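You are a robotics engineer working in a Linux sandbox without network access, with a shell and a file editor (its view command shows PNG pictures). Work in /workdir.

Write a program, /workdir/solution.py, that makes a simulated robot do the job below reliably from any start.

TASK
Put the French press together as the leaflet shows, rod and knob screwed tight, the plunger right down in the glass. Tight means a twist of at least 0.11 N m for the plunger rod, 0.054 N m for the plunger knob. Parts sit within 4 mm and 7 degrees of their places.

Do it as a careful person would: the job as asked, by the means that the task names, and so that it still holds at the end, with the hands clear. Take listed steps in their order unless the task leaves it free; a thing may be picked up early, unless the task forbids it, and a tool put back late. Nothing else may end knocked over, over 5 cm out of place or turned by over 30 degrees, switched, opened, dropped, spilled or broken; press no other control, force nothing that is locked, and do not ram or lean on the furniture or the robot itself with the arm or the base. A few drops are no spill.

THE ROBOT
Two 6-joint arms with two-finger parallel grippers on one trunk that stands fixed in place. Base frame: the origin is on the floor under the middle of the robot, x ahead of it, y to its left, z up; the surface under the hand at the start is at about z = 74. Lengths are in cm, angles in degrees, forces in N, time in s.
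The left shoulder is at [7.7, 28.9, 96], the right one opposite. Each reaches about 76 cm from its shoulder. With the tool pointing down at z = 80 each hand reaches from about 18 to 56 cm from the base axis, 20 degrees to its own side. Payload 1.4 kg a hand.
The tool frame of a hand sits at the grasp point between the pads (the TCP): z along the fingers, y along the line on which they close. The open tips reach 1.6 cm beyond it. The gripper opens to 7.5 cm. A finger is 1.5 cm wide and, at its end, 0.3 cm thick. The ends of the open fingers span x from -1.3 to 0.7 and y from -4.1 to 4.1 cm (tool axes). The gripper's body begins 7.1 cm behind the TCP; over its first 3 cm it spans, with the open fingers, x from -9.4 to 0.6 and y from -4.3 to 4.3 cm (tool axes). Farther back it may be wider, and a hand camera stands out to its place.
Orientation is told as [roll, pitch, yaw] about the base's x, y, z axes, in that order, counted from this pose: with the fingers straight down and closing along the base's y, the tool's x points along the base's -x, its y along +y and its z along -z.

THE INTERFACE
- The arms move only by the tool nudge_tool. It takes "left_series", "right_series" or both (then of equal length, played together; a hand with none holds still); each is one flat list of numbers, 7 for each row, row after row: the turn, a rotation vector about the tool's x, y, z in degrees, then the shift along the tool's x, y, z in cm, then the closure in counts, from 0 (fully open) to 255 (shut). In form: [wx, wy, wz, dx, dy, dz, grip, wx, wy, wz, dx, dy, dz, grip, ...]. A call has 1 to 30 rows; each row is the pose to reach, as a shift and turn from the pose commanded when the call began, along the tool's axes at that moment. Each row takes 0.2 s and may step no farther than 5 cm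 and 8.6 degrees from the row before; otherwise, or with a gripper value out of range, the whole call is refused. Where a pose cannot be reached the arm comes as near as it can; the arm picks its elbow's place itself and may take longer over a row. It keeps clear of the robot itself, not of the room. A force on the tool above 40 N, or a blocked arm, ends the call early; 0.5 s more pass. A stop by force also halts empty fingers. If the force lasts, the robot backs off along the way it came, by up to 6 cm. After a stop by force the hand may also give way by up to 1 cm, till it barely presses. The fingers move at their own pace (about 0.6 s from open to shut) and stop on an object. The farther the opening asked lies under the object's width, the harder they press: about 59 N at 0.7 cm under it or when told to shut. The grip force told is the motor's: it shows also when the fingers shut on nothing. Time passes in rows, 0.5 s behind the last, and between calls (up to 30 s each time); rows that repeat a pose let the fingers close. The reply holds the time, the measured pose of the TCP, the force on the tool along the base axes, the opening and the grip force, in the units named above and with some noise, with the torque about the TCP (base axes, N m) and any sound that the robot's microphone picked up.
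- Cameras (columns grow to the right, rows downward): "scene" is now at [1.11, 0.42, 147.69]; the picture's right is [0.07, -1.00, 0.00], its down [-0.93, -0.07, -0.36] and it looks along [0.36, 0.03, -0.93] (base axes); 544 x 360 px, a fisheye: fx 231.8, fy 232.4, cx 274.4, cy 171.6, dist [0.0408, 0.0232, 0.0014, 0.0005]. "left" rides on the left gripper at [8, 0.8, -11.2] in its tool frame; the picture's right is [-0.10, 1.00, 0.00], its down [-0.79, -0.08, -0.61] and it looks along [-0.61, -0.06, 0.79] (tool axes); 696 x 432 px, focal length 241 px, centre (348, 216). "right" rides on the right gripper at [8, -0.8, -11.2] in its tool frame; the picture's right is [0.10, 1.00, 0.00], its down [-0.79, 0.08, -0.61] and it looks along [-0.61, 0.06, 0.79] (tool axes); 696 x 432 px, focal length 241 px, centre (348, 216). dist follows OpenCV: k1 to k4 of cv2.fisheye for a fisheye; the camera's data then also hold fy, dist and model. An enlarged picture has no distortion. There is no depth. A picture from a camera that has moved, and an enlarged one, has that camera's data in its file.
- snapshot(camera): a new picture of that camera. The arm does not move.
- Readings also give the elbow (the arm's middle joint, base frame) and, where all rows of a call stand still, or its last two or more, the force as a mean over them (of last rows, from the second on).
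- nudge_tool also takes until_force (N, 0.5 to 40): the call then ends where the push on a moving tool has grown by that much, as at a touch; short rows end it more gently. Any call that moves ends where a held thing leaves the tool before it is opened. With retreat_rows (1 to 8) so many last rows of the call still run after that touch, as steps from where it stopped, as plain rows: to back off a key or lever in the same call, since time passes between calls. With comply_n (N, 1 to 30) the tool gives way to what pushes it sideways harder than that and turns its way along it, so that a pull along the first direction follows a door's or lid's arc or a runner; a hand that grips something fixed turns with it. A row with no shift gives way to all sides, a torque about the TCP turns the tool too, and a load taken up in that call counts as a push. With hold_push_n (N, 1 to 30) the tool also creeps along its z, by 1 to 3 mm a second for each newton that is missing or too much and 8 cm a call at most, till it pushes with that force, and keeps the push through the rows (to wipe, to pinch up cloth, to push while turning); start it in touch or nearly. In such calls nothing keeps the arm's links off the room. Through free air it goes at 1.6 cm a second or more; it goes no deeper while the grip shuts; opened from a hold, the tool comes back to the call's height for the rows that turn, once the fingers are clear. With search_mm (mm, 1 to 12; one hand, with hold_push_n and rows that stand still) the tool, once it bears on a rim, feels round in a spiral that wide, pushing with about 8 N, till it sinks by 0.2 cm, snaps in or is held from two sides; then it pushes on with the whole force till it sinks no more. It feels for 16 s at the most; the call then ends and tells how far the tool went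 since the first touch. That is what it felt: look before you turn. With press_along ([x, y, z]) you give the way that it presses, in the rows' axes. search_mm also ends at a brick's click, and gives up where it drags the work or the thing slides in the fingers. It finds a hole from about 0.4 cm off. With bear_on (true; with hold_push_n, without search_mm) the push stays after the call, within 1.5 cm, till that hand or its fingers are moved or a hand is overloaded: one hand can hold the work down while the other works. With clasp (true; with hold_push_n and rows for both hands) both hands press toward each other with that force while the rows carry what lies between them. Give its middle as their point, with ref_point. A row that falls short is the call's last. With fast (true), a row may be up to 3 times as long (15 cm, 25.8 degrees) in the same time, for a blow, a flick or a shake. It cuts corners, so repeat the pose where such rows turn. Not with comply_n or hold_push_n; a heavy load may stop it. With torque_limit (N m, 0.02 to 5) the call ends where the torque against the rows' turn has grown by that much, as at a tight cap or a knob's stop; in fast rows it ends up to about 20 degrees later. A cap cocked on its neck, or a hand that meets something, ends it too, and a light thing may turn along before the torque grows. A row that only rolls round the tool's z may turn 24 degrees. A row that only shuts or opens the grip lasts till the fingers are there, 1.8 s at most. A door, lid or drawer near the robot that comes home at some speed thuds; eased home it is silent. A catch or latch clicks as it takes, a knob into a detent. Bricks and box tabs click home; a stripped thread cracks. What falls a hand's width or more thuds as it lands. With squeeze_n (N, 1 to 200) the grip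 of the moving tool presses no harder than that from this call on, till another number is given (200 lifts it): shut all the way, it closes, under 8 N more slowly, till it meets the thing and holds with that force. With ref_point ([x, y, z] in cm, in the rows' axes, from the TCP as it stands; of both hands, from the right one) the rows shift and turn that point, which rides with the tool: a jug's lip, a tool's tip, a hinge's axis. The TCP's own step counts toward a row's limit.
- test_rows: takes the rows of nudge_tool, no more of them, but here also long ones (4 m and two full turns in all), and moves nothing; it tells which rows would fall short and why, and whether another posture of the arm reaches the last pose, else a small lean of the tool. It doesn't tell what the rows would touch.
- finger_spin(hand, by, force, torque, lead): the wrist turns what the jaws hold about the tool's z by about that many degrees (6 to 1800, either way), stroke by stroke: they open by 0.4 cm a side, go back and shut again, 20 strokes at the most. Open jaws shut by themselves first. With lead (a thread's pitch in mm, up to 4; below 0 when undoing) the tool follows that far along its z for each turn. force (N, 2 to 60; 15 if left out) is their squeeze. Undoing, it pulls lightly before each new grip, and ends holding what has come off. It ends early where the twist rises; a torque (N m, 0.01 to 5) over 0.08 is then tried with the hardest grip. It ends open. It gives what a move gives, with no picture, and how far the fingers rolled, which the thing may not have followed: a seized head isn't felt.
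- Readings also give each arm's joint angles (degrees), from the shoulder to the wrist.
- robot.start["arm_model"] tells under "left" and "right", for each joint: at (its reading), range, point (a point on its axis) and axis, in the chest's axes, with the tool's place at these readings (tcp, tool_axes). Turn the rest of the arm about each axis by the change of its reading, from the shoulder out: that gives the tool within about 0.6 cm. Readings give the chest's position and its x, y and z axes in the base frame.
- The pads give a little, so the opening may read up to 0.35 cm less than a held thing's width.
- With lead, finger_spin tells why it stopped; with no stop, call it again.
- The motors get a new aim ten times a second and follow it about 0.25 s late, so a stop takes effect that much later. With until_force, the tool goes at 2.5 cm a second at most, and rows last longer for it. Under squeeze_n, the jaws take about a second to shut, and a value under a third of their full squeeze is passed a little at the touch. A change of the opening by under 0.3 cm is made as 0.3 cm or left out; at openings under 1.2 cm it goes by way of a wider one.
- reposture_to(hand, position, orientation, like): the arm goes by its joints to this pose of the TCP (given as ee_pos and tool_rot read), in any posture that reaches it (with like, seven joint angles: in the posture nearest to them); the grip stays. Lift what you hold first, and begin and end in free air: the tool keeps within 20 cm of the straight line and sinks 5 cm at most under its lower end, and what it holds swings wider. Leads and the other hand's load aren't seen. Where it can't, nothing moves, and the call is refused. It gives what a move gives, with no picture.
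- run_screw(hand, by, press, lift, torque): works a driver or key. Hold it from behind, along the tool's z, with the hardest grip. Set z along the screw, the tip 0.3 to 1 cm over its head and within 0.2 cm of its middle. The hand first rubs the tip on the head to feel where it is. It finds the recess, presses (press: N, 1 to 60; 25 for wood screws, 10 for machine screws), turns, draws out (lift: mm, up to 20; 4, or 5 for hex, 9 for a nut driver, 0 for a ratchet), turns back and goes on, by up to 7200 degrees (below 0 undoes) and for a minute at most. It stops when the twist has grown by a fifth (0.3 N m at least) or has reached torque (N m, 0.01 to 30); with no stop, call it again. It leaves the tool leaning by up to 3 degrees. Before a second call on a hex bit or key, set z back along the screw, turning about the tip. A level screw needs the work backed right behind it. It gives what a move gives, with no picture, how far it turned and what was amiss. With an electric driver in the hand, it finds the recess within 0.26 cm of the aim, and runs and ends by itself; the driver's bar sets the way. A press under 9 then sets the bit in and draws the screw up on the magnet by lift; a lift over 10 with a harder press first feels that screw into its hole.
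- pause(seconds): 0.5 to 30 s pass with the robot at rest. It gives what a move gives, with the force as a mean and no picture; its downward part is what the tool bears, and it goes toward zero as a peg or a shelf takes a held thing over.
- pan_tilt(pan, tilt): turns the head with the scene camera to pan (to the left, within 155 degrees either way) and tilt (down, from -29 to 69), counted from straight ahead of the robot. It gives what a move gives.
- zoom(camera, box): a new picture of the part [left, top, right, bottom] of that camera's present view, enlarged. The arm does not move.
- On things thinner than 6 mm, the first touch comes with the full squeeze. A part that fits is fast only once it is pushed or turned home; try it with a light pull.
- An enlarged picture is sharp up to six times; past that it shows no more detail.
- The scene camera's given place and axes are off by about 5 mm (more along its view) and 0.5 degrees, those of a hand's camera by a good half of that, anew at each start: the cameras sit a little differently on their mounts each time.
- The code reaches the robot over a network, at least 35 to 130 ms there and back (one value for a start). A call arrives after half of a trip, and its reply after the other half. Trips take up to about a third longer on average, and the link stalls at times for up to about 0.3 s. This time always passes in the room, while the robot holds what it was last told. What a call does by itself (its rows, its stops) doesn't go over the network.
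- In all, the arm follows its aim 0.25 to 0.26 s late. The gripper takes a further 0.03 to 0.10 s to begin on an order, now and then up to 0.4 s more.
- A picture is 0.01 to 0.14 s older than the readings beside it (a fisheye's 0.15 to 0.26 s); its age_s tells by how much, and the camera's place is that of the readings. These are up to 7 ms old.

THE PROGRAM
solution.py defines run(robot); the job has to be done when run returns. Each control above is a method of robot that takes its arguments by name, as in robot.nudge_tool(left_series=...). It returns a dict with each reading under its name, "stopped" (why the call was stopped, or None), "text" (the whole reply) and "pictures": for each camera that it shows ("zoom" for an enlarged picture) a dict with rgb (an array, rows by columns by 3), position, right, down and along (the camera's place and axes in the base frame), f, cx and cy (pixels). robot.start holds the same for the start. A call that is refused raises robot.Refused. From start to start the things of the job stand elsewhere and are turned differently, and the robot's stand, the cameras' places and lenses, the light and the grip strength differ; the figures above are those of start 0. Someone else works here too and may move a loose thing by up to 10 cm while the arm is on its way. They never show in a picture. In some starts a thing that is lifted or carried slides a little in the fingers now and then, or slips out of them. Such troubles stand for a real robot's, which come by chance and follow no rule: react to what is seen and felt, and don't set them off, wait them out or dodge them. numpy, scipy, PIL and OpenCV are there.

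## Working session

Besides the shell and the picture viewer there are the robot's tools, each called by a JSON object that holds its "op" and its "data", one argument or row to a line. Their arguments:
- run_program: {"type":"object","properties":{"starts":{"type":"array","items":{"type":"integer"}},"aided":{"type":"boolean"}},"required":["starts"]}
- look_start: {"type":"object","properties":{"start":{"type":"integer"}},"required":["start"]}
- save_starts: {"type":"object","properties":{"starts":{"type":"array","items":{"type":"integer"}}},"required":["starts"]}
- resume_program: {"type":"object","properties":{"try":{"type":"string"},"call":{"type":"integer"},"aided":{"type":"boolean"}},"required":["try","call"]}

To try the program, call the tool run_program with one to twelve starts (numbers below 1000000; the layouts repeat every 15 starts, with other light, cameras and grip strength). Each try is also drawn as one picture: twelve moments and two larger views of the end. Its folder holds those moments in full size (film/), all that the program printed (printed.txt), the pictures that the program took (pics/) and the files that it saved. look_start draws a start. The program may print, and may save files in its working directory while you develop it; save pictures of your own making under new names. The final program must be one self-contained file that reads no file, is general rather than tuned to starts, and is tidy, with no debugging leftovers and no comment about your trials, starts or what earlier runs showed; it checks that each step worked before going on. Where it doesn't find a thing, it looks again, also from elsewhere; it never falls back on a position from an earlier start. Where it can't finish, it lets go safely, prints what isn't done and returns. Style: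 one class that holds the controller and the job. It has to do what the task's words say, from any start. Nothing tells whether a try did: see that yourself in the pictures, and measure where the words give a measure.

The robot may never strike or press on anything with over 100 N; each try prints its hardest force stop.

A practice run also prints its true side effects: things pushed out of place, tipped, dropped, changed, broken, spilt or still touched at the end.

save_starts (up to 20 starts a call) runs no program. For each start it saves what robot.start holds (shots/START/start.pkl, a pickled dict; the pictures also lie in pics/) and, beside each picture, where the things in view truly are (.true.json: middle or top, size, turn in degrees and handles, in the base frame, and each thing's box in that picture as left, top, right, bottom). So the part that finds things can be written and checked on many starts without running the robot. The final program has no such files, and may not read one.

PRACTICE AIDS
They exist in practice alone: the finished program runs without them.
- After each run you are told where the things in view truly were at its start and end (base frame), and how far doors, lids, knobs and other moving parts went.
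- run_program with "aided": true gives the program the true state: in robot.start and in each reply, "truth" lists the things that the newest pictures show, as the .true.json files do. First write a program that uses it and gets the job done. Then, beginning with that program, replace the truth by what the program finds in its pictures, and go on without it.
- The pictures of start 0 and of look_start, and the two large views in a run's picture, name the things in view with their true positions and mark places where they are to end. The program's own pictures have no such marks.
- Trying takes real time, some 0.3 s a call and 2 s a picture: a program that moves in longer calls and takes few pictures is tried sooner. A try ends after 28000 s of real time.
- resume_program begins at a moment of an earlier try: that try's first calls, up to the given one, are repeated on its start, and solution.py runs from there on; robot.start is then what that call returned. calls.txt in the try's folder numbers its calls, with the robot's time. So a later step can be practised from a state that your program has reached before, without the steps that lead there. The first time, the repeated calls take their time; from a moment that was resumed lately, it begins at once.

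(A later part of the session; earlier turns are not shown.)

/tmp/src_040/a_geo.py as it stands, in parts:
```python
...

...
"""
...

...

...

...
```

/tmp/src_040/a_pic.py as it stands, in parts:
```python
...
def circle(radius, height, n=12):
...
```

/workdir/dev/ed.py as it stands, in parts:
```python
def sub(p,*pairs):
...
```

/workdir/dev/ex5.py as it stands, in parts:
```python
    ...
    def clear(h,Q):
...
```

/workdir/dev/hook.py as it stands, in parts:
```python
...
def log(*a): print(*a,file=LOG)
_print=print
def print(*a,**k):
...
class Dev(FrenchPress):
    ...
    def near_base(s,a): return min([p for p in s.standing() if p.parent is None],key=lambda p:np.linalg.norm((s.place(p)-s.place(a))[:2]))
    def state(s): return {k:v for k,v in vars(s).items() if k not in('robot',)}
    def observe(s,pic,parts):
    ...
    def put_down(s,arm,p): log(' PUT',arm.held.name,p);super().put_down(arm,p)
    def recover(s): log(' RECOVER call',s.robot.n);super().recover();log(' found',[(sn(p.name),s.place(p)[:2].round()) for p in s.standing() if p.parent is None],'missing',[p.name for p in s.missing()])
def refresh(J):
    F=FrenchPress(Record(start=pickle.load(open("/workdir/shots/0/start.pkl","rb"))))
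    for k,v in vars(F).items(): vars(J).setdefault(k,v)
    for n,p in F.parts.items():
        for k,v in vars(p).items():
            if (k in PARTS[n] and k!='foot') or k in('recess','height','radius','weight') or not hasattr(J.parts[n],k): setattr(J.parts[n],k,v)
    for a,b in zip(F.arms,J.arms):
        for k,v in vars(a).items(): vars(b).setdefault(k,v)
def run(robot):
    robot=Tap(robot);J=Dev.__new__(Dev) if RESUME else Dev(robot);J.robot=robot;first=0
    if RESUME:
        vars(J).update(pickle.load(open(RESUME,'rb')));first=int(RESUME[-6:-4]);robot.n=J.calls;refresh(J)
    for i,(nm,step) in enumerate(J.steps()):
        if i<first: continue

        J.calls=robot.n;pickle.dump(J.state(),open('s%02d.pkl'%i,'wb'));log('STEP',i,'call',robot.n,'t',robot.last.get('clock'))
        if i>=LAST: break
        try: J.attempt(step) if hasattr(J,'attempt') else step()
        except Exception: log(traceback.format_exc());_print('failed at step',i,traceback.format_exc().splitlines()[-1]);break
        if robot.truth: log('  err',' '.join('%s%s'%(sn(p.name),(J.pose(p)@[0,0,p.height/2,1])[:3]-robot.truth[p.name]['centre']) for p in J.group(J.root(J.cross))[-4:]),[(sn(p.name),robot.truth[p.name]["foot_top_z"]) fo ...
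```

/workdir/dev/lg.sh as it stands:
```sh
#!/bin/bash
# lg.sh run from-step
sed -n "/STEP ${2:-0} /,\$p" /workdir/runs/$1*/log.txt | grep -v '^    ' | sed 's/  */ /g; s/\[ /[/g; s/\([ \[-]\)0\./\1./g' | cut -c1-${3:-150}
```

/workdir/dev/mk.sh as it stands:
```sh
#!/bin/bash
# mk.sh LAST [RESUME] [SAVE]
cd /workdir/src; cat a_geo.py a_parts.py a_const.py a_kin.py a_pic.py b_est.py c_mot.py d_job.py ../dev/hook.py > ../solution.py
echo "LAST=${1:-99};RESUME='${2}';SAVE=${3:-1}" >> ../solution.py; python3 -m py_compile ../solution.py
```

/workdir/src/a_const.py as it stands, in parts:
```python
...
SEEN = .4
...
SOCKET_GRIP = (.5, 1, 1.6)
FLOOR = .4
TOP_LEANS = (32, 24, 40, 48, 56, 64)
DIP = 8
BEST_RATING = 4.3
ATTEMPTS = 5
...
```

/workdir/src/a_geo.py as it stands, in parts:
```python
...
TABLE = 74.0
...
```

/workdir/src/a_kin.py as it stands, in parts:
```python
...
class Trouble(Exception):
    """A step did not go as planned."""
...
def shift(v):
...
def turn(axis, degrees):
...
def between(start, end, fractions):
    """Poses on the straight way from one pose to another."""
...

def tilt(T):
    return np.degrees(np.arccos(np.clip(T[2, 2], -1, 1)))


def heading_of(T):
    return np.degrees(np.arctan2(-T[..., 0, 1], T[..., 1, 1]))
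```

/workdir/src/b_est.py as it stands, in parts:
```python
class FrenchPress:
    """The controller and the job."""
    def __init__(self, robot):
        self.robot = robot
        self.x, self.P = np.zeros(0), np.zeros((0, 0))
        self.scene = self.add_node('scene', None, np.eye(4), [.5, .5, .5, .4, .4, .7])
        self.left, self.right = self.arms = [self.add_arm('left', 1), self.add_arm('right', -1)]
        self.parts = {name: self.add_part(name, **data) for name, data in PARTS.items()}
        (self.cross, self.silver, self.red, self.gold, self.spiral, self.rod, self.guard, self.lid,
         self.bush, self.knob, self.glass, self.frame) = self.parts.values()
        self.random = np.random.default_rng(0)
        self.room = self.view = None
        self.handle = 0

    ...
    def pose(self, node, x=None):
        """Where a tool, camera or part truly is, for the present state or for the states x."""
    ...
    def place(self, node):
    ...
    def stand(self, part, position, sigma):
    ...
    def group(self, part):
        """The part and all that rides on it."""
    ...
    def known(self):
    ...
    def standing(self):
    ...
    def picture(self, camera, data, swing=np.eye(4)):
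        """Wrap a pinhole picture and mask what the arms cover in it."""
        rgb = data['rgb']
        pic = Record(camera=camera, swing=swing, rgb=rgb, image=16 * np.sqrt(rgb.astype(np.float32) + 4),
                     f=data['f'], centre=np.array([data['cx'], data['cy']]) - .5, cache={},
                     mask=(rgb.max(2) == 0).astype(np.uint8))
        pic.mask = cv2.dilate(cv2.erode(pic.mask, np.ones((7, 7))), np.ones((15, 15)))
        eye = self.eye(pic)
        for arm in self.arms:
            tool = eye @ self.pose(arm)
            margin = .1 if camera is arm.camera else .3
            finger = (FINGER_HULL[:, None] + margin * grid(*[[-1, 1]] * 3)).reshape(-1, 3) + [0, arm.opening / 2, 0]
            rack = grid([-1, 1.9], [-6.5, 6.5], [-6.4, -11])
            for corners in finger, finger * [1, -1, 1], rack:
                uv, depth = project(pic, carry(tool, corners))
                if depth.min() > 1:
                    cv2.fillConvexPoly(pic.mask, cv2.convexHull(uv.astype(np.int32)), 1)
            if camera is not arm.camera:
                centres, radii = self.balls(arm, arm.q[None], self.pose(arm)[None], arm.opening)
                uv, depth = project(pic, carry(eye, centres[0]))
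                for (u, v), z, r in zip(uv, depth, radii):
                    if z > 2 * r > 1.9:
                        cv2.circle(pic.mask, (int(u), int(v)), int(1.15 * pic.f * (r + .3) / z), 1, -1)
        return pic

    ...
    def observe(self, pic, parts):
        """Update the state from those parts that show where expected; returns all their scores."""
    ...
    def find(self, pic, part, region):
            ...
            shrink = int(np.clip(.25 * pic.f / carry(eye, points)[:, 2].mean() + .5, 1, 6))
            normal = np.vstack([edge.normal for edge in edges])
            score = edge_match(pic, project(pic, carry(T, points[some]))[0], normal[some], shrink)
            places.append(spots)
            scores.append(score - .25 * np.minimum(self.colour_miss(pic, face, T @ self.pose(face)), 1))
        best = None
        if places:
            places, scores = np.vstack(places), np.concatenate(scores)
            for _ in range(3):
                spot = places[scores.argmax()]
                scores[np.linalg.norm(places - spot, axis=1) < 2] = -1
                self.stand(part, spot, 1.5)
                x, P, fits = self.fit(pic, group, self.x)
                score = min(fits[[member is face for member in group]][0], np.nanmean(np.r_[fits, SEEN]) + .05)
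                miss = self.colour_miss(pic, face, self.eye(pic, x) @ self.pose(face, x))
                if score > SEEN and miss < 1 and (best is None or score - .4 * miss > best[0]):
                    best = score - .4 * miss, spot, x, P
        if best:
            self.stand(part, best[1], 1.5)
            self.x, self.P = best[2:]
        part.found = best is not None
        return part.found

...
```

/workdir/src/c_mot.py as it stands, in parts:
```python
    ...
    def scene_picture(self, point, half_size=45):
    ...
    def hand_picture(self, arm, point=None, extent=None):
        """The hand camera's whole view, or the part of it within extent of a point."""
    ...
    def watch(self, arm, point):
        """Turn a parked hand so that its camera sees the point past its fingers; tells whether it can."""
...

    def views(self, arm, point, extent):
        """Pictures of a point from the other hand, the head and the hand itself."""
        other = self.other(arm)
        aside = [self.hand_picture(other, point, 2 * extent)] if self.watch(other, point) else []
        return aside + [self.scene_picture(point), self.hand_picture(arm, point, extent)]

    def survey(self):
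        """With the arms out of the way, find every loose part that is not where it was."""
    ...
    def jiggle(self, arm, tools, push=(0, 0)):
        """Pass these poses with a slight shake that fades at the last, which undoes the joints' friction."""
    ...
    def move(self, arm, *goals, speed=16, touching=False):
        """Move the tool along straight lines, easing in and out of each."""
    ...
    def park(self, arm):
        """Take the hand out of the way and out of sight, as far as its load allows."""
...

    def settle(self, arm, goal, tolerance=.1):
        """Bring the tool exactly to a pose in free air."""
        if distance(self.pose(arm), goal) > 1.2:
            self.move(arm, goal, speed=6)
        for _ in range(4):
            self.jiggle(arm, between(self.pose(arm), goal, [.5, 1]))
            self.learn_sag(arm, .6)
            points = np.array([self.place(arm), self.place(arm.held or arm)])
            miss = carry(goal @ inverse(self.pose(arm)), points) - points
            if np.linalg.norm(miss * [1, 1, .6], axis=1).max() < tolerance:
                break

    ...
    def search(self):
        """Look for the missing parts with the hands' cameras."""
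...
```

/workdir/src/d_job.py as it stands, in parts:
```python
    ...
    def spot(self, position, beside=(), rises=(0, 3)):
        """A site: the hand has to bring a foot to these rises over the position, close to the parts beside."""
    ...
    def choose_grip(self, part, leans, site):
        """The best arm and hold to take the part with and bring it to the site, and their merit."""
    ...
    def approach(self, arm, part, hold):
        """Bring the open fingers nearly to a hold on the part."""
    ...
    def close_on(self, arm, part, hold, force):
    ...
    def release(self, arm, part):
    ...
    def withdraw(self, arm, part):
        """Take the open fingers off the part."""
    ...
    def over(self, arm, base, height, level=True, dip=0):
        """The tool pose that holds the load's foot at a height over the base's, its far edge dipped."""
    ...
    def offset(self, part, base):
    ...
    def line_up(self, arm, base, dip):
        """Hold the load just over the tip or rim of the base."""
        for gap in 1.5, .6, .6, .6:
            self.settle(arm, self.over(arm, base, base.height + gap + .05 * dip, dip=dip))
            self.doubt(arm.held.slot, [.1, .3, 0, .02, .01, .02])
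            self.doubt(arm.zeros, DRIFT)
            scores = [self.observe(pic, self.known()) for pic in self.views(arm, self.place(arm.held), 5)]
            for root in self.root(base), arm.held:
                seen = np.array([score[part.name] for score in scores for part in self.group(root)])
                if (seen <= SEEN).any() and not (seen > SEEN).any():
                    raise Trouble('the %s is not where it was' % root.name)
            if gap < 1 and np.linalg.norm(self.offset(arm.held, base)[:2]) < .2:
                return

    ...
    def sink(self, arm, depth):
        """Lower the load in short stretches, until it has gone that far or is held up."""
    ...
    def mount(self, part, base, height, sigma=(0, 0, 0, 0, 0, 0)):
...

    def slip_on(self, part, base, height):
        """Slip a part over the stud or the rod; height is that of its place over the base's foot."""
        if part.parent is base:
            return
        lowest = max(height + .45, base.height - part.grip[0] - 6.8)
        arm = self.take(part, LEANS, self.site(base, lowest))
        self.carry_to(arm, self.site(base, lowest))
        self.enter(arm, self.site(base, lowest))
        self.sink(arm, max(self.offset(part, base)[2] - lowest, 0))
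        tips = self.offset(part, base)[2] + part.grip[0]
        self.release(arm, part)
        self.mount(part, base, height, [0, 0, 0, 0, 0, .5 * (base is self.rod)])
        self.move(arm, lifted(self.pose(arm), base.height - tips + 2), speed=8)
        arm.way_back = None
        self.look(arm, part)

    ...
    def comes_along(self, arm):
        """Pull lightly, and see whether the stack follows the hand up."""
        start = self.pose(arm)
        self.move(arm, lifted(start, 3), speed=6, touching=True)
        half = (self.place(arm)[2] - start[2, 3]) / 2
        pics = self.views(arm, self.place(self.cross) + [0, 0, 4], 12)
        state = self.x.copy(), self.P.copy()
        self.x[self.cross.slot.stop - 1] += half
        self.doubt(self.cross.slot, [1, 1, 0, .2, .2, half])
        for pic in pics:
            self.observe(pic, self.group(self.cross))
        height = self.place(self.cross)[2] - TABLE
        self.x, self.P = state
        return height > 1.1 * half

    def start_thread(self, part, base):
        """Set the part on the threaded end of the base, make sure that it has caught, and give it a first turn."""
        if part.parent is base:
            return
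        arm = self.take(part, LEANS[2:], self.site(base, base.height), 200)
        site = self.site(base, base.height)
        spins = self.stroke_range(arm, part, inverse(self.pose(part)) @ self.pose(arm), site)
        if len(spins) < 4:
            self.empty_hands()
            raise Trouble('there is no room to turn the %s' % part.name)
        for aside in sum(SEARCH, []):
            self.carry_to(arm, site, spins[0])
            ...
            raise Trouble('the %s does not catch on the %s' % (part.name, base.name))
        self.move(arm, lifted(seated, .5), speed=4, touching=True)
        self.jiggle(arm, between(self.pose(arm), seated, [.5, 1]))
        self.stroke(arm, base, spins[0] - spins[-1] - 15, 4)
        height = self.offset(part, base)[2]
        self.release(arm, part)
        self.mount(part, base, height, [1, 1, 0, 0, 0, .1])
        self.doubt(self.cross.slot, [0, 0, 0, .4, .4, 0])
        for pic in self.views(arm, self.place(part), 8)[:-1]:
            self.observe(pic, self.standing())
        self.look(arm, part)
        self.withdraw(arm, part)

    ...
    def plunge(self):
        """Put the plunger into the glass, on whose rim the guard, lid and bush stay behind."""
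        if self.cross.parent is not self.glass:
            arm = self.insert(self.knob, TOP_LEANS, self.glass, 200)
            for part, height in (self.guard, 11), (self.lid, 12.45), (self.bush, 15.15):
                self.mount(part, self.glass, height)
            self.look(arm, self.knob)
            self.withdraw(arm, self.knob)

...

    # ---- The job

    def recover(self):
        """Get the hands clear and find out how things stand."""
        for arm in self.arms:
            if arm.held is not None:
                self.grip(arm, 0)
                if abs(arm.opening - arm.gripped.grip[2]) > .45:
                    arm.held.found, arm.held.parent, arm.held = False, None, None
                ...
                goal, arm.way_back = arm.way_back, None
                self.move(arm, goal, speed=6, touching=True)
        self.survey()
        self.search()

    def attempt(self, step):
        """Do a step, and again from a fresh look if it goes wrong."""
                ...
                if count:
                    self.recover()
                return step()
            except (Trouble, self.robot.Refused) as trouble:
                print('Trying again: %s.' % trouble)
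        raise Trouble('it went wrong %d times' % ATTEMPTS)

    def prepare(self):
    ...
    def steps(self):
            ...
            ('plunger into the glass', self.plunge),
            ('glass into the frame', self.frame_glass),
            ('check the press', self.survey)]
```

```bash
cd /workdir; cp -r src /tmp/src_043; python3 - <<'E'
exec(open('/workdir/dev/ed.py').read())
sub('src/c_mot.py',
('''    def views(self, arm, point, extent):
        """Pictures of a point from the other hand, the head and the hand itself."""
        other = self.other(arm)
        aside = [self.hand_picture(other, point, 2 * extent)] if self.watch(other, point) else []
        return aside + [self.scene_picture(point), self.hand_picture(arm, point, extent)]
''','''    def views(self, point, extent, busy=None):
        """Pictures of a point from the idle hands, the head and, last, the busy hand."""
        idle = [arm for arm in self.arms if arm is not busy and self.watch(arm, point)]
        pics = [self.hand_picture(arm, point, 2 * extent) for arm in idle] + [self.scene_picture(point)]
        return pics + [self.hand_picture(busy, point, extent)] if busy else pics

    def best_scores(self, pics, parts):
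        """Update the state from all the pictures; returns each part's best score, nan if it never shows."""
        scores = [self.observe(pic, parts) for pic in pics]
        return {part.name: np.fmax.reduce([score[part.name] for score in scores]) for part in parts}
'''))
sub('src/d_job.py',
('''            scores = [self.observe(pic, self.known()) for pic in self.views(arm, self.place(arm.held), 5)]
            for root in self.root(base), arm.held:
                seen = np.array([score[part.name] for score in scores for part in self.group(root)])
                if (seen <= SEEN).any() and not (seen > SEEN).any():
                    raise Trouble('the %s is not where it was' % root.name)
''','''            scores = self.best_scores(self.views(self.place(arm.held), 5, arm), self.known())
            for root in self.root(base), arm.held:
                if np.fmax.reduce([scores[part.name] for part in self.group(root)]) <= SEEN:
                    raise Trouble('the %s is not where it was' % root.name)
'''),
('pics = self.views(arm, self.place(self.cross) + [0, 0, 4], 12)','pics = self.views(self.place(self.cross) + [0, 0, 4], 12, arm)'),
('''        for pic in pics:
            self.observe(pic, self.group(self.cross))
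''','''        self.best_scores(pics, self.group(self.cross))
'''),
('''        for pic in self.views(arm, self.place(part), 8)[:-1]:
            self.observe(pic, self.standing())
''','''        self.best_scores(self.views(self.place(part), 8, arm), self.standing())
'''),
('''    def slip_on(self, part, base, height):
        """Slip a part over the stud or the rod; height is that of its place over the base's foot."""
        if part.parent is base:
            return
''','''    def fitted(self, part, base):
        """Whether the part was put on the base and shows there; if it has gone, it is looked for."""
        if part.parent is not base:
            return False
        point = self.place(part) + [0, 0, part.height / 2]
        if self.best_scores(self.views(point, 6), self.standing())[part.name] <= SEEN:
            part.parent, part.found = None, False
            self.survey()
            self.search()
        return part.parent is base

    def slip_on(self, part, base, height):
        """Slip a part over the stud or the rod; height is that of its place over the base's foot."""
        if self.fitted(part, base):
            return
'''),
('''give it a first turn."""
        if part.parent is base:
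''','''give it a first turn."""
        if self.fitted(part, base):
'''),
('''        for _ in range(3):
            self.sink(arm, self.offset(root, base)[2] - FLOOR + .3)
            if self.offset(root, base)[2] < FLOOR + .6:
                break
            self.jiggle(arm, between(self.pose(arm), self.over(arm, base, self.offset(root, base)[2] + .5), [.3, .6, 1]))
        else:
            raise Trouble('the %s sticks in the %s' % (root.name, base.name))
''','''        for _ in range(3):
            self.sink(arm, self.offset(root, base)[2] - FLOOR + .3)
            height = self.offset(root, base)[2]
            if height < FLOOR + .6:
                break
            self.jiggle(arm, between(self.pose(arm), self.over(arm, base, height + .5), [.3, .6, 1]))
        if height > FLOOR + 2.5:
            raise Trouble('the %s sticks in the %s' % (root.name, base.name))
'''),
('''            for part, height in (self.guard, 11), (self.lid, 12.45), (self.bush, 15.15):
''','''            for part, height in zip((self.guard, self.lid, self.bush), ON_RIM):
'''),
('''    # ---- The job
''','''    def check_seats(self):
        """Measure how high each loose member of the press sits, and shake them down if one is not home."""
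        parts = [self.cross, self.guard, self.lid, self.bush]
        seats = [FLOOR, *ON_RIM]
        if self.glass.parent is self.frame:
            parts, seats = parts + [self.glass], seats + [FLOOR]
        for arm in self.arms:
            self.park(arm)
        self.best_scores([self.scene_picture(self.place(self.guard))], self.standing())
        pics = self.views(self.place(self.guard), 7)
        for part, seat in zip(parts, seats):
            self.mount(part, part.parent, seat, [0, 0, 0, 0, 0, .4])
        scores = self.best_scores(pics, self.standing())
        gaps = [self.offset(part, part.parent)[2] - seat for part, seat in zip(parts, seats)]
        if max(gaps) > .35 or not all(scores[part.name] > SEEN for part in (self.knob, self.lid)):
            self.shake_down()
            raise Trouble('the parts of the press are not all home')

    def shake_down(self):
        """Hold the knob, rock it a little and press it down."""
        grip = self.choose_grip(self.knob, TOP_LEANS, self.spot(self.place(self.cross), self.group(self.root(self.knob))))
        if grip.merit > -np.inf:
            arm = grip.arm
            self.approach(arm, self.knob, grip.hold)
            self.close_on(arm, self.knob, grip.hold, 200)
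            self.jiggle(arm, shift(circle(.2, 0)) @ self.pose(arm), (0, 8))
            self.jiggle(arm, self.pose(arm)[None], (8, 0))
            self.release(arm, self.knob)
            self.withdraw(arm, self.knob)

    # ---- The job
'''),
('''            except (Trouble, self.robot.Refused) as trouble:
                print('Trying again: %s.' % trouble)
        raise Trouble('it went wrong %d times' % ATTEMPTS)
''','''            except self.troubles as trouble:
                print('Trouble: %s.' % trouble)
        raise Trouble('it went wrong %d times' % ATTEMPTS)

    def let_go(self):
        """Set down what the hands hold and take them away, as far as that can be done safely."""
        for action in self.back_off, self.empty_hands, self.lower_loads, self.park_both:
            try:
                action()
            except self.troubles as trouble:
                print('Trouble while letting go: %s.' % trouble)

    def lower_loads(self):
        """Let down a load that could not be carried to a free place right where it is."""
        for arm in self.arms:
            if arm.held is not None:
                self.sink(arm, max(self.place(arm.held)[2] - TABLE, 0))
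                part = arm.held
                self.stand(part, self.place(part), .5)
                self.release(arm, arm.gripped)
                self.withdraw(arm, arm.gripped)
'''),
('''    def recover(self):
        """Get the hands clear and find out how things stand."""
''','''    def back_off(self):
        """Find out what the hands still hold, and take them back to where they were last clear."""
'''),
('''                self.move(arm, goal, speed=6, touching=True)
        self.survey()
        self.search()
''','''                self.move(arm, goal, speed=6, touching=True)
'''),
('''                    self.recover()
''','''                    self.back_off()
                    self.survey()
                    self.search()
'''),
('''            ('glass into the frame', self.frame_glass),
            ('check the press', self.survey)]''','''            ('glass into the frame', self.frame_glass),
            ('see that all is home', self.check_seats)]

    def run(self):
        steps = self.steps()
        for number, (name, step) in enumerate(steps):
            try:
                self.attempt(step)
            except Trouble as trouble:
                self.let_go()
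                print('Stopped at "%s": %s.' % (name, trouble))
                print('Not done: %s.' % '; '.join(left for left, _ in steps[number:]))
                return
        print('The French press is put together.')


def run(robot):
    FrenchPress(robot).run()'''),
('''        for arm in self.arms:
            self.park(arm)
        self.best_scores([self.scene''','''        self.park_both()
        self.best_scores([self.scene'''),
('''                part = arm.held
                self.stand(part, self.place(part), .5)
''','''                self.stand(arm.held, self.place(arm.held), .5)
'''),
)
sub('src/c_mot.py',
('''        for arm in self.arms:
            self.park(arm)
        pic = self.overhead''','''        self.park_both()
        pic = self.overhead'''),
('''    def settle(self, arm, goal''','''    def park_both(self):
        for arm in self.arms:
            self.park(arm)

    def settle(self, arm, goal'''))
sub('src/b_est.py',('''        self.robot = robot
''','''        self.robot = robot
        self.troubles = Trouble, robot.Refused, ValueError
'''))
sub('src/a_const.py',('FLOOR = .4\n','FLOOR = .4\nON_RIM = (11, 12.45, 15.15)\n'))
sub('src/a_kin.py',('''def tilt(T):
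    return np.degrees(np.arccos(np.clip(T[2, 2], -1, 1)))


''',''))
sub('dev/hook.py',
("if k not in('robot',)}","if k not in('robot','troubles')}"),
("    def recover(s): log(' RECOVER call',s.robot.n);super().recover();log(","    def back_off(s): log(' RECOVER call',s.robot.n,traceback.format_exc().count('ValueError'));super().back_off()\n    def check_seats(s):\n        try: super().check_seats()\n        finally: log('  SEATS',np.array([s.offset(p,p.parent)[2] for p in(s.cross,s.guard,s.lid,s.bush,s.glass)])-[FLOOR,*ON_RIM,FLOOR])\n    def search(s): super().search();log("),
("J.robot=robot;first=0","J.robot=robot;first=0;J.troubles=Trouble,robot.Refused"),
("_print('failed at step',i,traceback.format_exc().splitlines()[-1]);break","_print('failed at step',i,traceback.format_exc().splitlines()[-1]);J.let_go();break"),
('F=FrenchPress(Record(start=','F=FrenchPress(Record(Refused=Trouble,start='),
)
E
cat dev/h.py; grep -n "tilt(" src/* dev/hook.py; dev/mk.sh 99 /workdir/runs/042_start1/s15.pkl
```

```text
import pickle,json,glob,time,sys
from PIL import Image
def build(*extra): return ''.join(open(f'/workdir/src/{f}.py').read() for f in ('a_geo','a_parts','a_const','a_kin','a_pic','b_est')+extra)
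import os
exec(build(*[f for f in ('c_mot','d_job') if os.path.exists(f'/workdir/src/{f}.py')]))
np.set_printoptions(precision=2,suppress=True,linewidth=170)
def feet(T):
    o={}
    for t in T:
        if t['name'] in PARTS:
            p=np.array([*t['centre'][:2],t['foot_top_z'][0]])
            if t['name']=='press frame': a=np.radians(t['yaw']);p[:2]-=2.45*np.array([np.cos(a),np.sin(a)])
            o[t['name']]=p
    return o
def truth_of(s): return feet([t for f in glob.glob(f'/workdir/shots/{s%15}/pics/*.true.json') for t in json.load(open(f))['things']])
def draw(J,pic,parts=None,s=1,g=.65,crop=False):
    im=cv2.resize((255*(pic.rgb/255.)**g).astype('uint8'),None,fx=s,fy=s,interpolation=cv2.INTER_CUBIC);U=[]
    m=cv2.resize(pic.mask,None,fx=s,fy=s)>0;im[m,2]=np.minimum(im[m,2],215)+40
    for e in J.edges(pic,parts or J.known()):
        uv=(e.uv+.5)*s-.5;U.append(uv)
        for u,v in uv: cv2.circle(im,(int(u*16),int(v*16)),12,(0,255,255),-1,cv2.LINE_AA,4)
    if crop:
        U=np.vstack(U);a=np.maximum(U.min(0)-20,0).astype(int);c=(U.max(0)+20).astype(int);im=im[a[1]:c[1],a[0]:c[0]]
    return im
def sheet(ims,cols,f='/tmp/a.png',size=None):
    if size: ims=[cv2.resize(i,None,fx=min(size[0]/i.shape[1],size[1]/i.shape[0]),fy=min(size[0]/i.shape[1],size[1]/i.shape[0]),interpolation=cv2.INTER_AREA) for i in ims]
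    h=max(i.shape[0] for i in ims);w=max(i.shape[1] for i in ims);W=np.zeros((h*((len(ims)+cols-1)//cols),w*cols,3),'uint8')
    for k,i in enumerate(ims): W[(k//cols)*h:(k//cols)*h+i.shape[0],(k%cols)*w:(k%cols)*w+i.shape[1]]=i
    Image.fromarray(W).save(f)
def parked(J):
    for a,p,hd in ((J.left,[22,29,98],0),(J.right,[18,-49,98],-60)): a.q=backward(a.side,tool_pose(p,hd))
class Fake:
    def __init__(s,n=0): s.start=pickle.load(open(f'/workdir/shots/{n%15}/start.pkl','rb'))
def load(f):
    J=FrenchPress.__new__(FrenchPress);st=pickle.load(open(f,'rb'));J.robot=Fake()
    if isinstance(st,tuple):
        vars(J).update(st[0]);pic=st[1];pic.image=16*np.sqrt(pic.rgb.astype(np.float32)+4);J.room=None;return J,pic,st[2]
    vars(J).update(st);return J
src/d_job.py:541:        self.robot.pan_tilt(pan=-6, tilt=58)
```

```bash
cd /workdir; sed -i 's/^class Fake:/class Fake:\n    Refused=Trouble/' dev/h.py
```

```text
(no output)
```

{"op": "resume_program", "data": {
  "try": "042_start1",
  "call": 707,
  "aided": true
}}

```text
start 1: the program ran to its end; ended at 1800 s after 85 calls; force stops 0; side effects: none; picture: runs/044_start1/film.png
truly, at the start (base frame, cm): press frame middle [62.6, 16.8, 78.4], turned 28.0 degrees; glass beaker middle [48.9, 2.6, 80.1], turned 124.0 degrees; cross plate middle [59.3, -10.8, 75.8], turned -100.0 degrees; silver mesh middle [43.8, 30.6, 76.2], turned -91.0 degrees; red spacer middle [43.6, 21.6, 76.2], turned -91.0 degrees; gold mesh middle [34.8, 30.8, 76.2], turned -91.0 degrees; spiral plate middle [34.6, 21.8, 76.3], turned -91.0 degrees; splash guard middle [37.9, -29.3, 75.2], turned -130.0 degrees; copper lid middle [40.7, -9.9, 75.3], turned 9.0 degrees; guide bush middle [52.2, -22.3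, 74.4], turned 160.0 degrees; plunger rod middle [50.2, 26.0, 83.1], turned 179.0 degrees; plunger knob middle [42.9, -20.2, 75.5], turned 80.0 degrees; price sign middle [38.0, -47.0, 77.0], turned -86.0 degrees; drying board middle [41.7, 26.2, 75.3], turned -91.0 degrees; slate middle [54.0, -46.0, 74.7], turned -90.0 degrees
truly, at the end (base frame, cm): press frame middle [62.4, 16.7, 78.4], turned 30.0 degrees; glass beaker middle [60.3, 15.5, 80.5], turned 168.0 degrees; splash guard middle [60.4, 15.5, 86.6], turned -48.0 degrees; copper lid middle [60.4, 15.5, 88.2], turned 39.0 degrees; guide bush middle [60.3, 15.5, 90.0], turned -130.0 degrees; plunger rod middle [60.3, 15.5, 85.7], turned -139.0 degrees; plunger knob middle [60.3, 15.5, 94.7], turned -157.0 degrees; price sign middle [38.0, -47.0, 77.0], turned -86.0 degrees; drying board middle [41.7, 26.2, 75.3], turned -91.0 degrees; slate middle [54.0, -46.0, 74.7], turned -90.0 degrees
```

```bash
cd /workdir; dev/lg.sh 044 15 190 | head -70
```

```text
STEP 15 call 707 t 1618.7
 pick left plunger knob lean 56 q [43. -3. 132. -5. 89. -1.]
 o169 c710 l f240 rod84 lid67 bus86 kno61 gla63 fra79 | .8 .44
 o170 c713 l f240 rod84 bus82 kno62 gla69 fra81 | .2 .13
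 width 2.56 55.7
 o171 c719 l f240 | .0 .00 load [. . .]
 o172 c719 l f240 rod87 kno68 | .0 .00 load [-.25 .44 .05]
 o173 c727 r f962 cro69 sil66 red64 gol58 spi60 gua54 lid29 bus42 gla65 fra40 | .2 .16 load [-.13 -.58 .25]
 o174 c727 s f1335 cro78 sil83 red79 gol80 spi79 rod79 gua73 lid41 bus52 gla53 fra75 | .1 .09 load [.17 .21 -.07]
 o175 c727 l f517 rod89 kno63 | .1 .06 load [. . .]
 o176 c733 r f962 cro61 sil66 red65 gol57 spi60 gua52 lid33 bus39 gla66 fra33 | .0 .02 load [.02 .06 -.12]
 o177 c733 s f1335 cro80 sil84 red77 gol82 spi81 rod84 gua73 lid39 bus57 gla55 fra76 | .0 .01 load [-.01 -.03 .01]
 o178 c733 l f513 rod90 kno65 | .0 .03 load [-. . .]
 LOWER [.2 . ] [.04 -.04 -.66]
 SINK 9.9 of 10.2 [-.6 -.4 -2.2]
 o179 c744 l f240 rod82 gua82 lid67 bus81 kno65 fra87 | .3 .17
 err kno[.43 .63 -.06] gua[.53 .63 .01] lid[.53 .63 .01] bus[.53 .63 .01] [('lid', [86.5, 89.2]), ('bus', [89.2, 90.1])] rel [274.0, 342.0]
STEP 16 call 745 t 1699.7
 pick left glass beaker lean 72 q [29. 34. 131. -58. 82. -3.]
 o180 c749 l f240 cro78 sil79 red75 gol76 spi78 rod72 gua83 lid67 kno88 gla67 fra67 | .4 .29
 o181 c752 l f240 cro79 sil77 red76 gol75 spi74 rod72 gua79 lid63 gla69 fra60 | .1 .08
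 width 6.55 33.6
 o182 c760 l f240 | .0 .00 load [. . .]
 o183 c760 l f240 gla71 sil86 red69 gol77 spi74 rod77 gua84 lid61 | .0 .00 load [-.06 -.03 -.03]
 o184 c766 r f962 cro64 sil65 red59 gol75 spi68 rod47 gla46 fra65 | .1 .04 load [-.14 -.13 -.12]
 o185 c766 s f1241 cro71 sil84 red69 gol76 spi86 gla83 fra77 | .1 .02 load [.2 .2 -.05]
 o186 c766 l f457 sil82 red63 gol78 spi75 rod68 gla74 | .1 .01 load [-. -. -.]
 o187 c773 r f962 cro67 sil62 red59 gol72 spi66 rod45 gla37 fra61 | .0 .01 load [-.02 -. -. ]
 o188 c773 s f1244 cro76 sil80 red69 gol77 spi85 gla86 fra77 | .0 .00 load [.07 .07 -.02]
 o189 c773 l f455 sil81 red62 gol79 spi77 rod67 gla71 | .0 .00 load [-. -. -.]
 LOWER [.2 . ] [-.14 -.06 -.72]
 SINK 6.7 of 6.9 [-.7 . -2.1]
 o190 c783 l f240 sil71 red63 gol65 spi69 rod78 gua77 lid67 kno87 gla75 fra70 | .6 .18
 err kno[.26 .86 -.09] gua[.16 .86 -.05] lid[.16 .86 -.05] bus[.26 .86 -.05] [('lid', [86.9, 89.6]), ('bus', [89.6, 90.5])] rel [274.0, 342.0]
STEP 17 call 783 t 1778.9
 o191 c787 s f1238 sil53 red59 gol68 spi46 gua82 lid65 bus81 kno64 gla70 fra62 | .0 .02
 o192 c792 l f590 sil62 red49 gol56 spi41 rod78 gua81 lid73 kno76 gla80 fra79 | .4 .09
 o193 c792 r f904 sil55 red52 gol51 spi47 rod54 gua71 lid54 bus70 kno65 gla62 fra53 | .5 .19
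 o194 c792 s f1238 sil50 red62 gol65 spi44 gua81 lid67 bus84 kno77 gla68 fra72 | .2 .04
 SEATS [-.02 . .02 .03 .24]
 err kno[.21 .77 .15] gua[.11 .77 .17] lid[.11 .77 .2 ] bus[.21 .77 .2 ] [('lid', [86.9, 89.6]), ('bus', [89.6, 90.5])] rel [274.0, 342.0]
```

```bash
cd /workdir; dev/mk.sh 99; tail -1 solution.py
```

```text
LAST=99;RESUME='';SAVE=1
```

{"op": "run_program", "data": {
  "starts": [4,5,6,7,8,9],
  "aided": true
}}

```text
start 4: the program ran to its end; ended at 1765 s after 792 calls; force stops 0; side effects: none; picture: runs/045_start4/film.png
truly, at the start (base frame, cm): press frame middle [69.0, -14.8, 78.4], turned 74.0 degrees; glass beaker middle [49.3, -25.8, 80.1], turned -71.0 degrees; cross plate middle [63.2, -3.1, 75.8], turned -3.0 degrees; silver mesh middle [52.4, 24.9, 76.2], turned -120.0 degrees; red spacer middle [48.0, 17.1, 76.2], turned -120.0 degrees; gold mesh middle [44.6, 29.4, 76.2], turned -120.0 degrees; spiral plate middle [40.2, 21.6, 76.3], turned -120.0 degrees; splash guard middle [52.1, -6.8, 75.2], turned 19.0 degrees; copper lid middle [50.4, -40.3, 75.3], turned -46.0 degrees; guide bush middle [31.5, -10.6, 74.4], turned 101.0 degrees; plunger rod middle [55.8, 17.8, 83.1], turned 150.0 degrees; plunger knob middle [42.8, -16.3, 75.5], turned -121.0 degrees; drying board middle [48.5, 22.0, 75.3], turned -120.0 degrees
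truly, at the end (base frame, cm): press frame middle [69.1, -15.0, 78.4], turned 78.0 degrees; glass beaker middle [68.7, -17.4, 80.5], turned -56.0 degrees; cross plate middle [68.7, -17.4, 76.6], turned -97.0 degrees; silver mesh middle [68.7, -17.4, 75.8], turned 78.0 degrees; red spacer middle [68.7, -17.4, 76.2], turned -116.0 degrees; gold mesh middle [68.7, -17.4, 76.6], turned 108.0 degrees; spiral plate middle [68.7, -17.4, 77.1], turned 108.0 degrees; splash guard middle [68.7, -17.4, 86.6], turned -13.0 degrees; copper lid middle [68.8, -17.4, 88.2], turned -47.0 degrees; guide bush middle [68.7, -17.4, 90.0], turned 67.0 degrees; plunger rod middle [68.7, -17.4, 85.7], turned 113.0 degrees; plunger knob middle [68.7, -17.4, 94.7], turned -95.0 degrees; price sign middle [38.0, -57.0, 77.0], turned -86.0 degrees; drying board middle [48.4, 22.1, 75.3], turned -120.0 degrees; slate middle [54.0, -56.0, 74.7], turned -90.0 degrees

start 5: the program ran to its end; ended at 1898 s after 855 calls; force stops 0; side effects: none; picture: runs/045_start5/film.png
truly, at the start (base frame, cm): press frame middle [48.5, -10.4, 78.4], turned -98.0 degrees; glass beaker middle [53.9, -26.9, 80.1], turned -163.0 degrees; cross plate middle [38.2, 9.2, 75.8], turned 171.0 degrees; silver mesh middle [57.8, 25.1, 76.2], turned -94.0 degrees; red spacer middle [57.2, 16.1, 76.2], turned -94.0 degrees; gold mesh middle [48.9, 25.7, 76.2], turned -94.0 degrees; spiral plate middle [48.2, 16.7, 76.3], turned -94.0 degrees; splash guard middle [58.7, -14.2, 75.2], turned 10.0 degrees; copper lid middle [39.7, -27.6, 75.3], turned 2.0 degrees; guide bush middle [36.2, -5.7, 74.4], turned -83.0 degrees; plunger rod middle [64.0, 20.1, 83.1], turned 176.0 degrees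; plunger knob middle [40.3, 1.2, 75.5], turned 24.0 degrees; drying board middle [55.5, 20.7, 75.3], turned -94.0 degrees
truly, at the end (base frame, cm): press frame middle [48.4, -10.4, 78.4], turned -101.0 degrees; glass beaker middle [48.9, -8.0, 80.5], turned -82.0 degrees; cross plate middle [48.9, -8.0, 76.6], turned 73.0 degrees; silver mesh middle [48.9, -8.1, 75.8], turned -118.0 degrees; red spacer middle [48.9, -8.1, 76.2], turned -169.0 degrees; gold mesh middle [48.9, -8.1, 76.6], turned -126.0 degrees; spiral plate middle [48.9, -8.1, 77.1], turned -122.0 degrees; splash guard middle [48.9, -8.0, 86.6], turned -8.0 degrees; copper lid middle [48.9, -8.0, 88.2], turned 13.0 degrees; guide bush middle [48.9, -8.0, 90.0], turned -83.0 degrees; plunger rod middle [48.9, -8.0, 85.7], turned -174.0 degrees; plunger knob middle [48.9, -8.0, 94.7], turned 46.0 degrees; price sign middle [38.0, -57.0, 77.0], turned -86.0 degrees; drying board middle [55.5, 20.7, 75.3], turned -94.0 degrees; slate middle [54.0, -56.0, 74.7], turned -90.0 degrees

start 6: the program ran to its end; ended at 2780 s after 1686 calls; force stops 0; side effects: none; picture: runs/045_start6/film.png
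truly, at the start (base frame, cm): press frame middle [45.9, -11.4, 78.4], turned -171.0 degrees; glass beaker middle [71.8, -19.7, 80.1], turned 99.0 degrees; cross plate middle [45.3, 1.8, 75.8], turned 6.0 degrees; silver mesh middle [49.9, 26.8, 76.2], turned -74.0 degrees; red spacer middle [52.4, 18.2, 76.2], turned -74.0 degrees; gold mesh middle [41.3, 24.3, 76.2], turned -74.0 degrees; spiral plate middle [43.8, 15.6, 76.3], turned -74.0 degrees; splash guard middle [59.8, 1.8, 75.2], turned 7.0 degrees; copper lid middle [62.9, -29.0, 75.3], turned -170.0 degrees; guide bush middle [63.1, -13.0, 74.4], turned -165.0 degrees; plunger rod middle [57.4, 24.3, 83.1], turned -164.0 degrees; plunger knob middle [53.8, -21.6, 75.5], turned 171.0 degrees; drying board middle [49.2, 21.9, 75.3], turned -74.0 degrees
truly, at the end (base frame, cm): press frame middle [47.9, -10.8, 78.4], turned 180.0 degrees; glass beaker middle [71.8, -19.7, 80.1], turned 99.0 degrees; cross plate middle [41.6, -13.8, 75.8], turned -51.0 degrees; silver mesh middle [41.6, -13.8, 75.0], turned -95.0 degrees; red spacer middle [41.5, -13.8, 75.4], turned 69.0 degrees; gold mesh middle [41.5, -13.8, 75.8], turned -52.0 degrees; spiral plate middle [41.5, -13.8, 76.3], turned -45.0 degrees; splash guard middle [59.8, 1.8, 75.2], turned 7.0 degrees; copper lid middle [62.9, -29.0, 75.3], turned -170.0 degrees; guide bush middle [63.1, -13.0, 74.4], turned -165.0 degrees; plunger rod middle [41.6, -13.8, 84.9], turned -90.0 degrees; plunger knob middle [53.8, -21.6, 75.5], turned 171.0 degrees; price sign middle [38.0, -57.0, 77.0], turned -86.0 degrees; drying board middle [48.5, 20.6, 75.3], turned -79.0 degrees; slate middle [54.0, -56.0, 74.7], turned -90.0 degrees
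failed at step 7 <run_path>.Trouble: it went wrong 5 times

start 7: the program ran to its end; ended at 1109 s after 499 calls; force stops 0; side effects: none; picture: runs/045_start7/film.png
truly, at the start (base frame, cm): press frame middle [49.3, -12.2, 78.4], turned -157.0 degrees; glass beaker middle [64.4, -10.9, 80.1], turned -84.0 degrees; cross plate middle [56.2, -0.7, 75.8], turned -1.0 degrees; silver mesh middle [45.4, 30.3, 76.2], turned -85.0 degrees; red spacer middle [46.2, 21.3, 76.2], turned -85.0 degrees; gold mesh middle [36.4, 29.5, 76.2], turned -85.0 degrees; spiral plate middle [37.2, 20.5, 76.3], turned -85.0 degrees; splash guard middle [70.6, -28.4, 75.2], turned -97.0 degrees; copper lid middle [35.0, -34.5, 75.3], turned -180.0 degrees; guide bush middle [48.0, -28.2, 74.4], turned 4.0 degrees; plunger rod middle [52.3, 26.3, 83.1], turned -175.0 degrees; plunger knob middle [52.1, -34.4, 75.5], turned 165.0 degrees; price sign middle [38.0, -52.0, 77.0], turned -86.0 degrees; drying board middle [43.8, 25.6, 75.3], turned -85.0 degrees; slate middle [54.0, -51.0, 74.7], turned -90.0 degrees
truly, at the end (base frame, cm): press frame middle [49.3, -12.2, 78.4], turned -157.0 degrees; glass beaker middle [64.4, -10.9, 80.1], turned -84.0 degrees; cross plate middle [31.4, 16.9, 75.8], turned -41.0 degrees; silver mesh middle [31.3, 16.8, 75.0], turned 129.0 degrees; red spacer middle [31.4, 16.9, 75.4], turned -104.0 degrees; gold mesh middle [31.3, 16.9, 75.8], turned -125.0 degrees; spiral plate middle [31.3, 16.9, 76.3], turned -141.0 degrees; splash guard middle [70.6, -28.4, 75.2], turned -97.0 degrees; copper lid middle [35.0, -34.5, 75.3], turned -180.0 degrees; guide bush middle [48.0, -28.2, 74.4], turned 4.0 degrees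; plunger rod middle [31.4, 16.9, 84.9], turned -159.0 degrees; plunger knob middle [52.1, -34.4, 75.5], turned 165.0 degrees; price sign middle [38.0, -52.0, 77.0], turned -86.0 degrees; drying board middle [44.2, 27.4, 75.3], turned -92.0 degrees; slate middle [54.0, -51.0, 74.7], turned -90.0 degrees
failed at step 8 <run_path>.Trouble: it went wrong 5 times

start 8: the program ran to its end; ended at 1961 s after 869 calls; force stops 0; side effects: none; picture: runs/045_start8/film.png
truly, at the start (base frame, cm): press frame middle [60.0, -12.3, 78.4], turned 94.0 degrees; glass beaker middle [26.7, -16.7, 80.1], turned 128.0 degrees; cross plate middle [39.9, -2.4, 75.8], turned 21.0 degrees; silver mesh middle [39.6, 27.6, 76.2], turned -112.0 degrees; red spacer middle [36.2, 19.3, 76.2], turned -112.0 degrees; gold mesh middle [31.3, 31.0, 76.2], turned -112.0 degrees; spiral plate middle [27.9, 22.7, 76.3], turned -112.0 degrees; splash guard middle [44.1, -12.9, 75.2], turned 67.0 degrees; copper lid middle [47.1, -29.1, 75.3], turned -53.0 degrees; guide bush middle [31.3, -3.7, 74.4], turned -98.0 degrees; plunger rod middle [44.0, 21.0, 83.1], turned 158.0 degrees; plunger knob middle [34.4, 6.2, 75.5], turned -98.0 degrees; drying board middle [36.1, 24.2, 75.3], turned -112.0 degrees; press leaflet middle [66.4, 21.6, 87.3], turned -97.0 degrees
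truly, at the end (base frame, cm): press frame middle [60.4, -12.8, 78.4], turned 105.0 degrees; glass beaker middle [61.0, -15.1, 80.5], turned 113.0 degrees; cross plate middle [61.1, -15.1, 76.6], turned -46.0 degrees; silver mesh middle [61.1, -15.1, 75.8], turned 30.0 degrees; gold mesh middle [61.1, -15.1, 76.6], turned 82.0 degrees; spiral plate middle [61.1, -15.1, 77.1], turned 104.0 degrees; splash guard middle [61.1, -15.1, 86.6], turned 30.0 degrees; copper lid middle [61.1, -15.1, 88.2], turned -55.0 degrees; guide bush middle [61.1, -15.1, 90.0], turned -58.0 degrees; plunger rod middle [61.1, -15.1, 85.7], turned 141.0 degrees; plunger knob middle [61.1, -15.1, 94.7], turned -27.0 degrees; price sign middle [28.0, -52.0, 77.0], turned -86.0 degrees; drying board middle [36.1, 24.2, 75.3], turned -112.0 degrees; slate middle [44.0, -51.0, 74.7], turned -90.0 degrees

start 9: the program ran to its end; ended at 1812 s after 787 calls; force stops 0; side effects: none; picture: runs/045_start9/film.png
truly, at the start (base frame, cm): press frame middle [51.4, 8.3, 78.4], turned -2.0 degrees; glass beaker middle [62.8, -16.5, 80.1], turned 85.0 degrees; cross plate middle [52.6, -3.6, 75.8], turned -79.0 degrees; silver mesh middle [50.3, 28.6, 76.2], turned -103.0 degrees; red spacer middle [48.3, 19.8, 76.2], turned -103.0 degrees; gold mesh middle [41.5, 30.5, 76.2], turned -103.0 degrees; spiral plate middle [39.5, 21.8, 76.3], turned -103.0 degrees; splash guard middle [35.2, 3.0, 75.2], turned 41.0 degrees; copper lid middle [35.1, -20.6, 75.3], turned 82.0 degrees; guide bush middle [37.8, -12.9, 74.4], turned 7.0 degrees; plunger rod middle [55.7, 22.7, 83.1], turned 167.0 degrees; plunger knob middle [52.9, -19.5, 75.5], turned -67.0 degrees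; price sign middle [28.0, -47.0, 77.0], turned -86.0 degrees; slate middle [44.0, -46.0, 74.7], turned -90.0 degrees; drying board middle [47.4, 24.6, 75.3], turned -103.0 degrees
truly, at the end (base frame, cm): press frame middle [51.5, 8.3, 78.4], turned 2.0 degrees; glass beaker middle [49.1, 8.2, 80.5], turned 81.0 degrees; splash guard middle [49.1, 8.2, 86.6], turned 0.0 degrees; copper lid middle [49.0, 8.2, 88.2], turned 48.0 degrees; guide bush middle [49.0, 8.2, 90.0], turned 142.0 degrees; plunger rod middle [49.0, 8.2, 85.7], turned 99.0 degrees; plunger knob middle [49.0, 8.2, 94.7], turned -10.0 degrees; price sign middle [28.0, -47.0, 77.0], turned -86.0 degrees; drying board middle [47.3, 24.6, 75.3], turned -103.0 degrees; slate middle [44.0, -46.0, 74.7], turned -90.0 degrees
```

```bash
cd /workdir; python3 dev/sum.py 045 10; grep -H SEATS runs/045*/log.txt | cut -c10-100
```

```text
045_start4 1:l48 2:l0 3:l0 4:l0 5:l0 6:l24x2s3 7:s10 9:r24x2 10:r24 11:l8 12:r24 13:s17 15:r48 16:r78 rod [21, 33] t 1750.4
   6  settle [0.11 0.04 0.37] 1
045_start5 1:l0l0 2:l24 3:l24 4:l0x2 5:l0x2 6:l40 7:s10 9:r24x2 10:r16 11:l8 12:l16 13:s16 15:r56 16:r72 rod [-25, 27] t 1830.4
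   1 >> Trouble: the cross plate is not where it was.
   3  settle [ 0.32 -0.08 0.4 ] 4
   6  settle [-0.02 -0.06 -0.45] 3
   17 >> Trouble: the parts of the press are not all home.
045_start6 1:r0 2:l0 3:l0 4:l0 5:l0 6:l24 7:s119 rod [] t 481.6
   7  settle [-0.02 0.03 -0.37] 1
   7 >> Trouble: the plunger rod does not come tight.
   7 >> Trouble: the plunger rod does not come tight.
   7 >> Trouble: the plunger rod does not come tight.
   7 >> Trouble: the plunger rod does not come tight.
   7 >> Trouble: the plunger rod does not come tight.
045_start7 1:l32 2:l0 3:l0x3 4:l0 5:l0 6:l16 7:s11 rod [] t 873.3
   1  settle [0.18 0.01 0.47] 5
   6  settle [0.01 0. 0.39] 1
   6 >> Trouble: the plunger rod has slipped.
   8 >> Trouble: the fingers did not close on the plunger rod.
   8 >> Trouble: the fingers did not close on the plunger rod.
   8 >> Trouble: the fingers did not close on the plunger rod.
   8 >> Trouble: the fingers did not close on the plunger rod.
   8 >> Trouble: the fingers did not close on the plunger rod.
045_start8 1:r0 2:l0x2 3:l0x13 4:l0 5:l0 6:l16 7:s10 9:r16 10:r16 11:l8 12:l32 13:s16 15:r32 16:r66x2 rod [15, 27] t 1945.4
   3 >> Trouble: the red spacer does not go onto the cross plate.
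045_start9 1:r24 2:l0 3:l8 4:l0 5:l0 6:l24 7:s11 9:r8 10:r8 11:r0 12:r32x2s3 13:s14 14:r40 15:l32 16:r72 rod [26, 29] t 1789.4
   14  settle [0.07 0.02 0.41] 1
start4/log.txt:  SEATS [ 0.2  -0.04  0.06  0.07  0.29]
start5/log.txt:  SEATS [-1.12 -0.27 -0.19 -0.83  0.36]
start5/log.txt:  SEATS [-0.03 -0.14  0.16  0.07  0.06]
start8/log.txt:  SEATS [-0.02  0.02  0.04  0.05  0.09]
start9/log.txt:  SEATS [-0.06  0.03  0.04 -0.    0.1 ]
```

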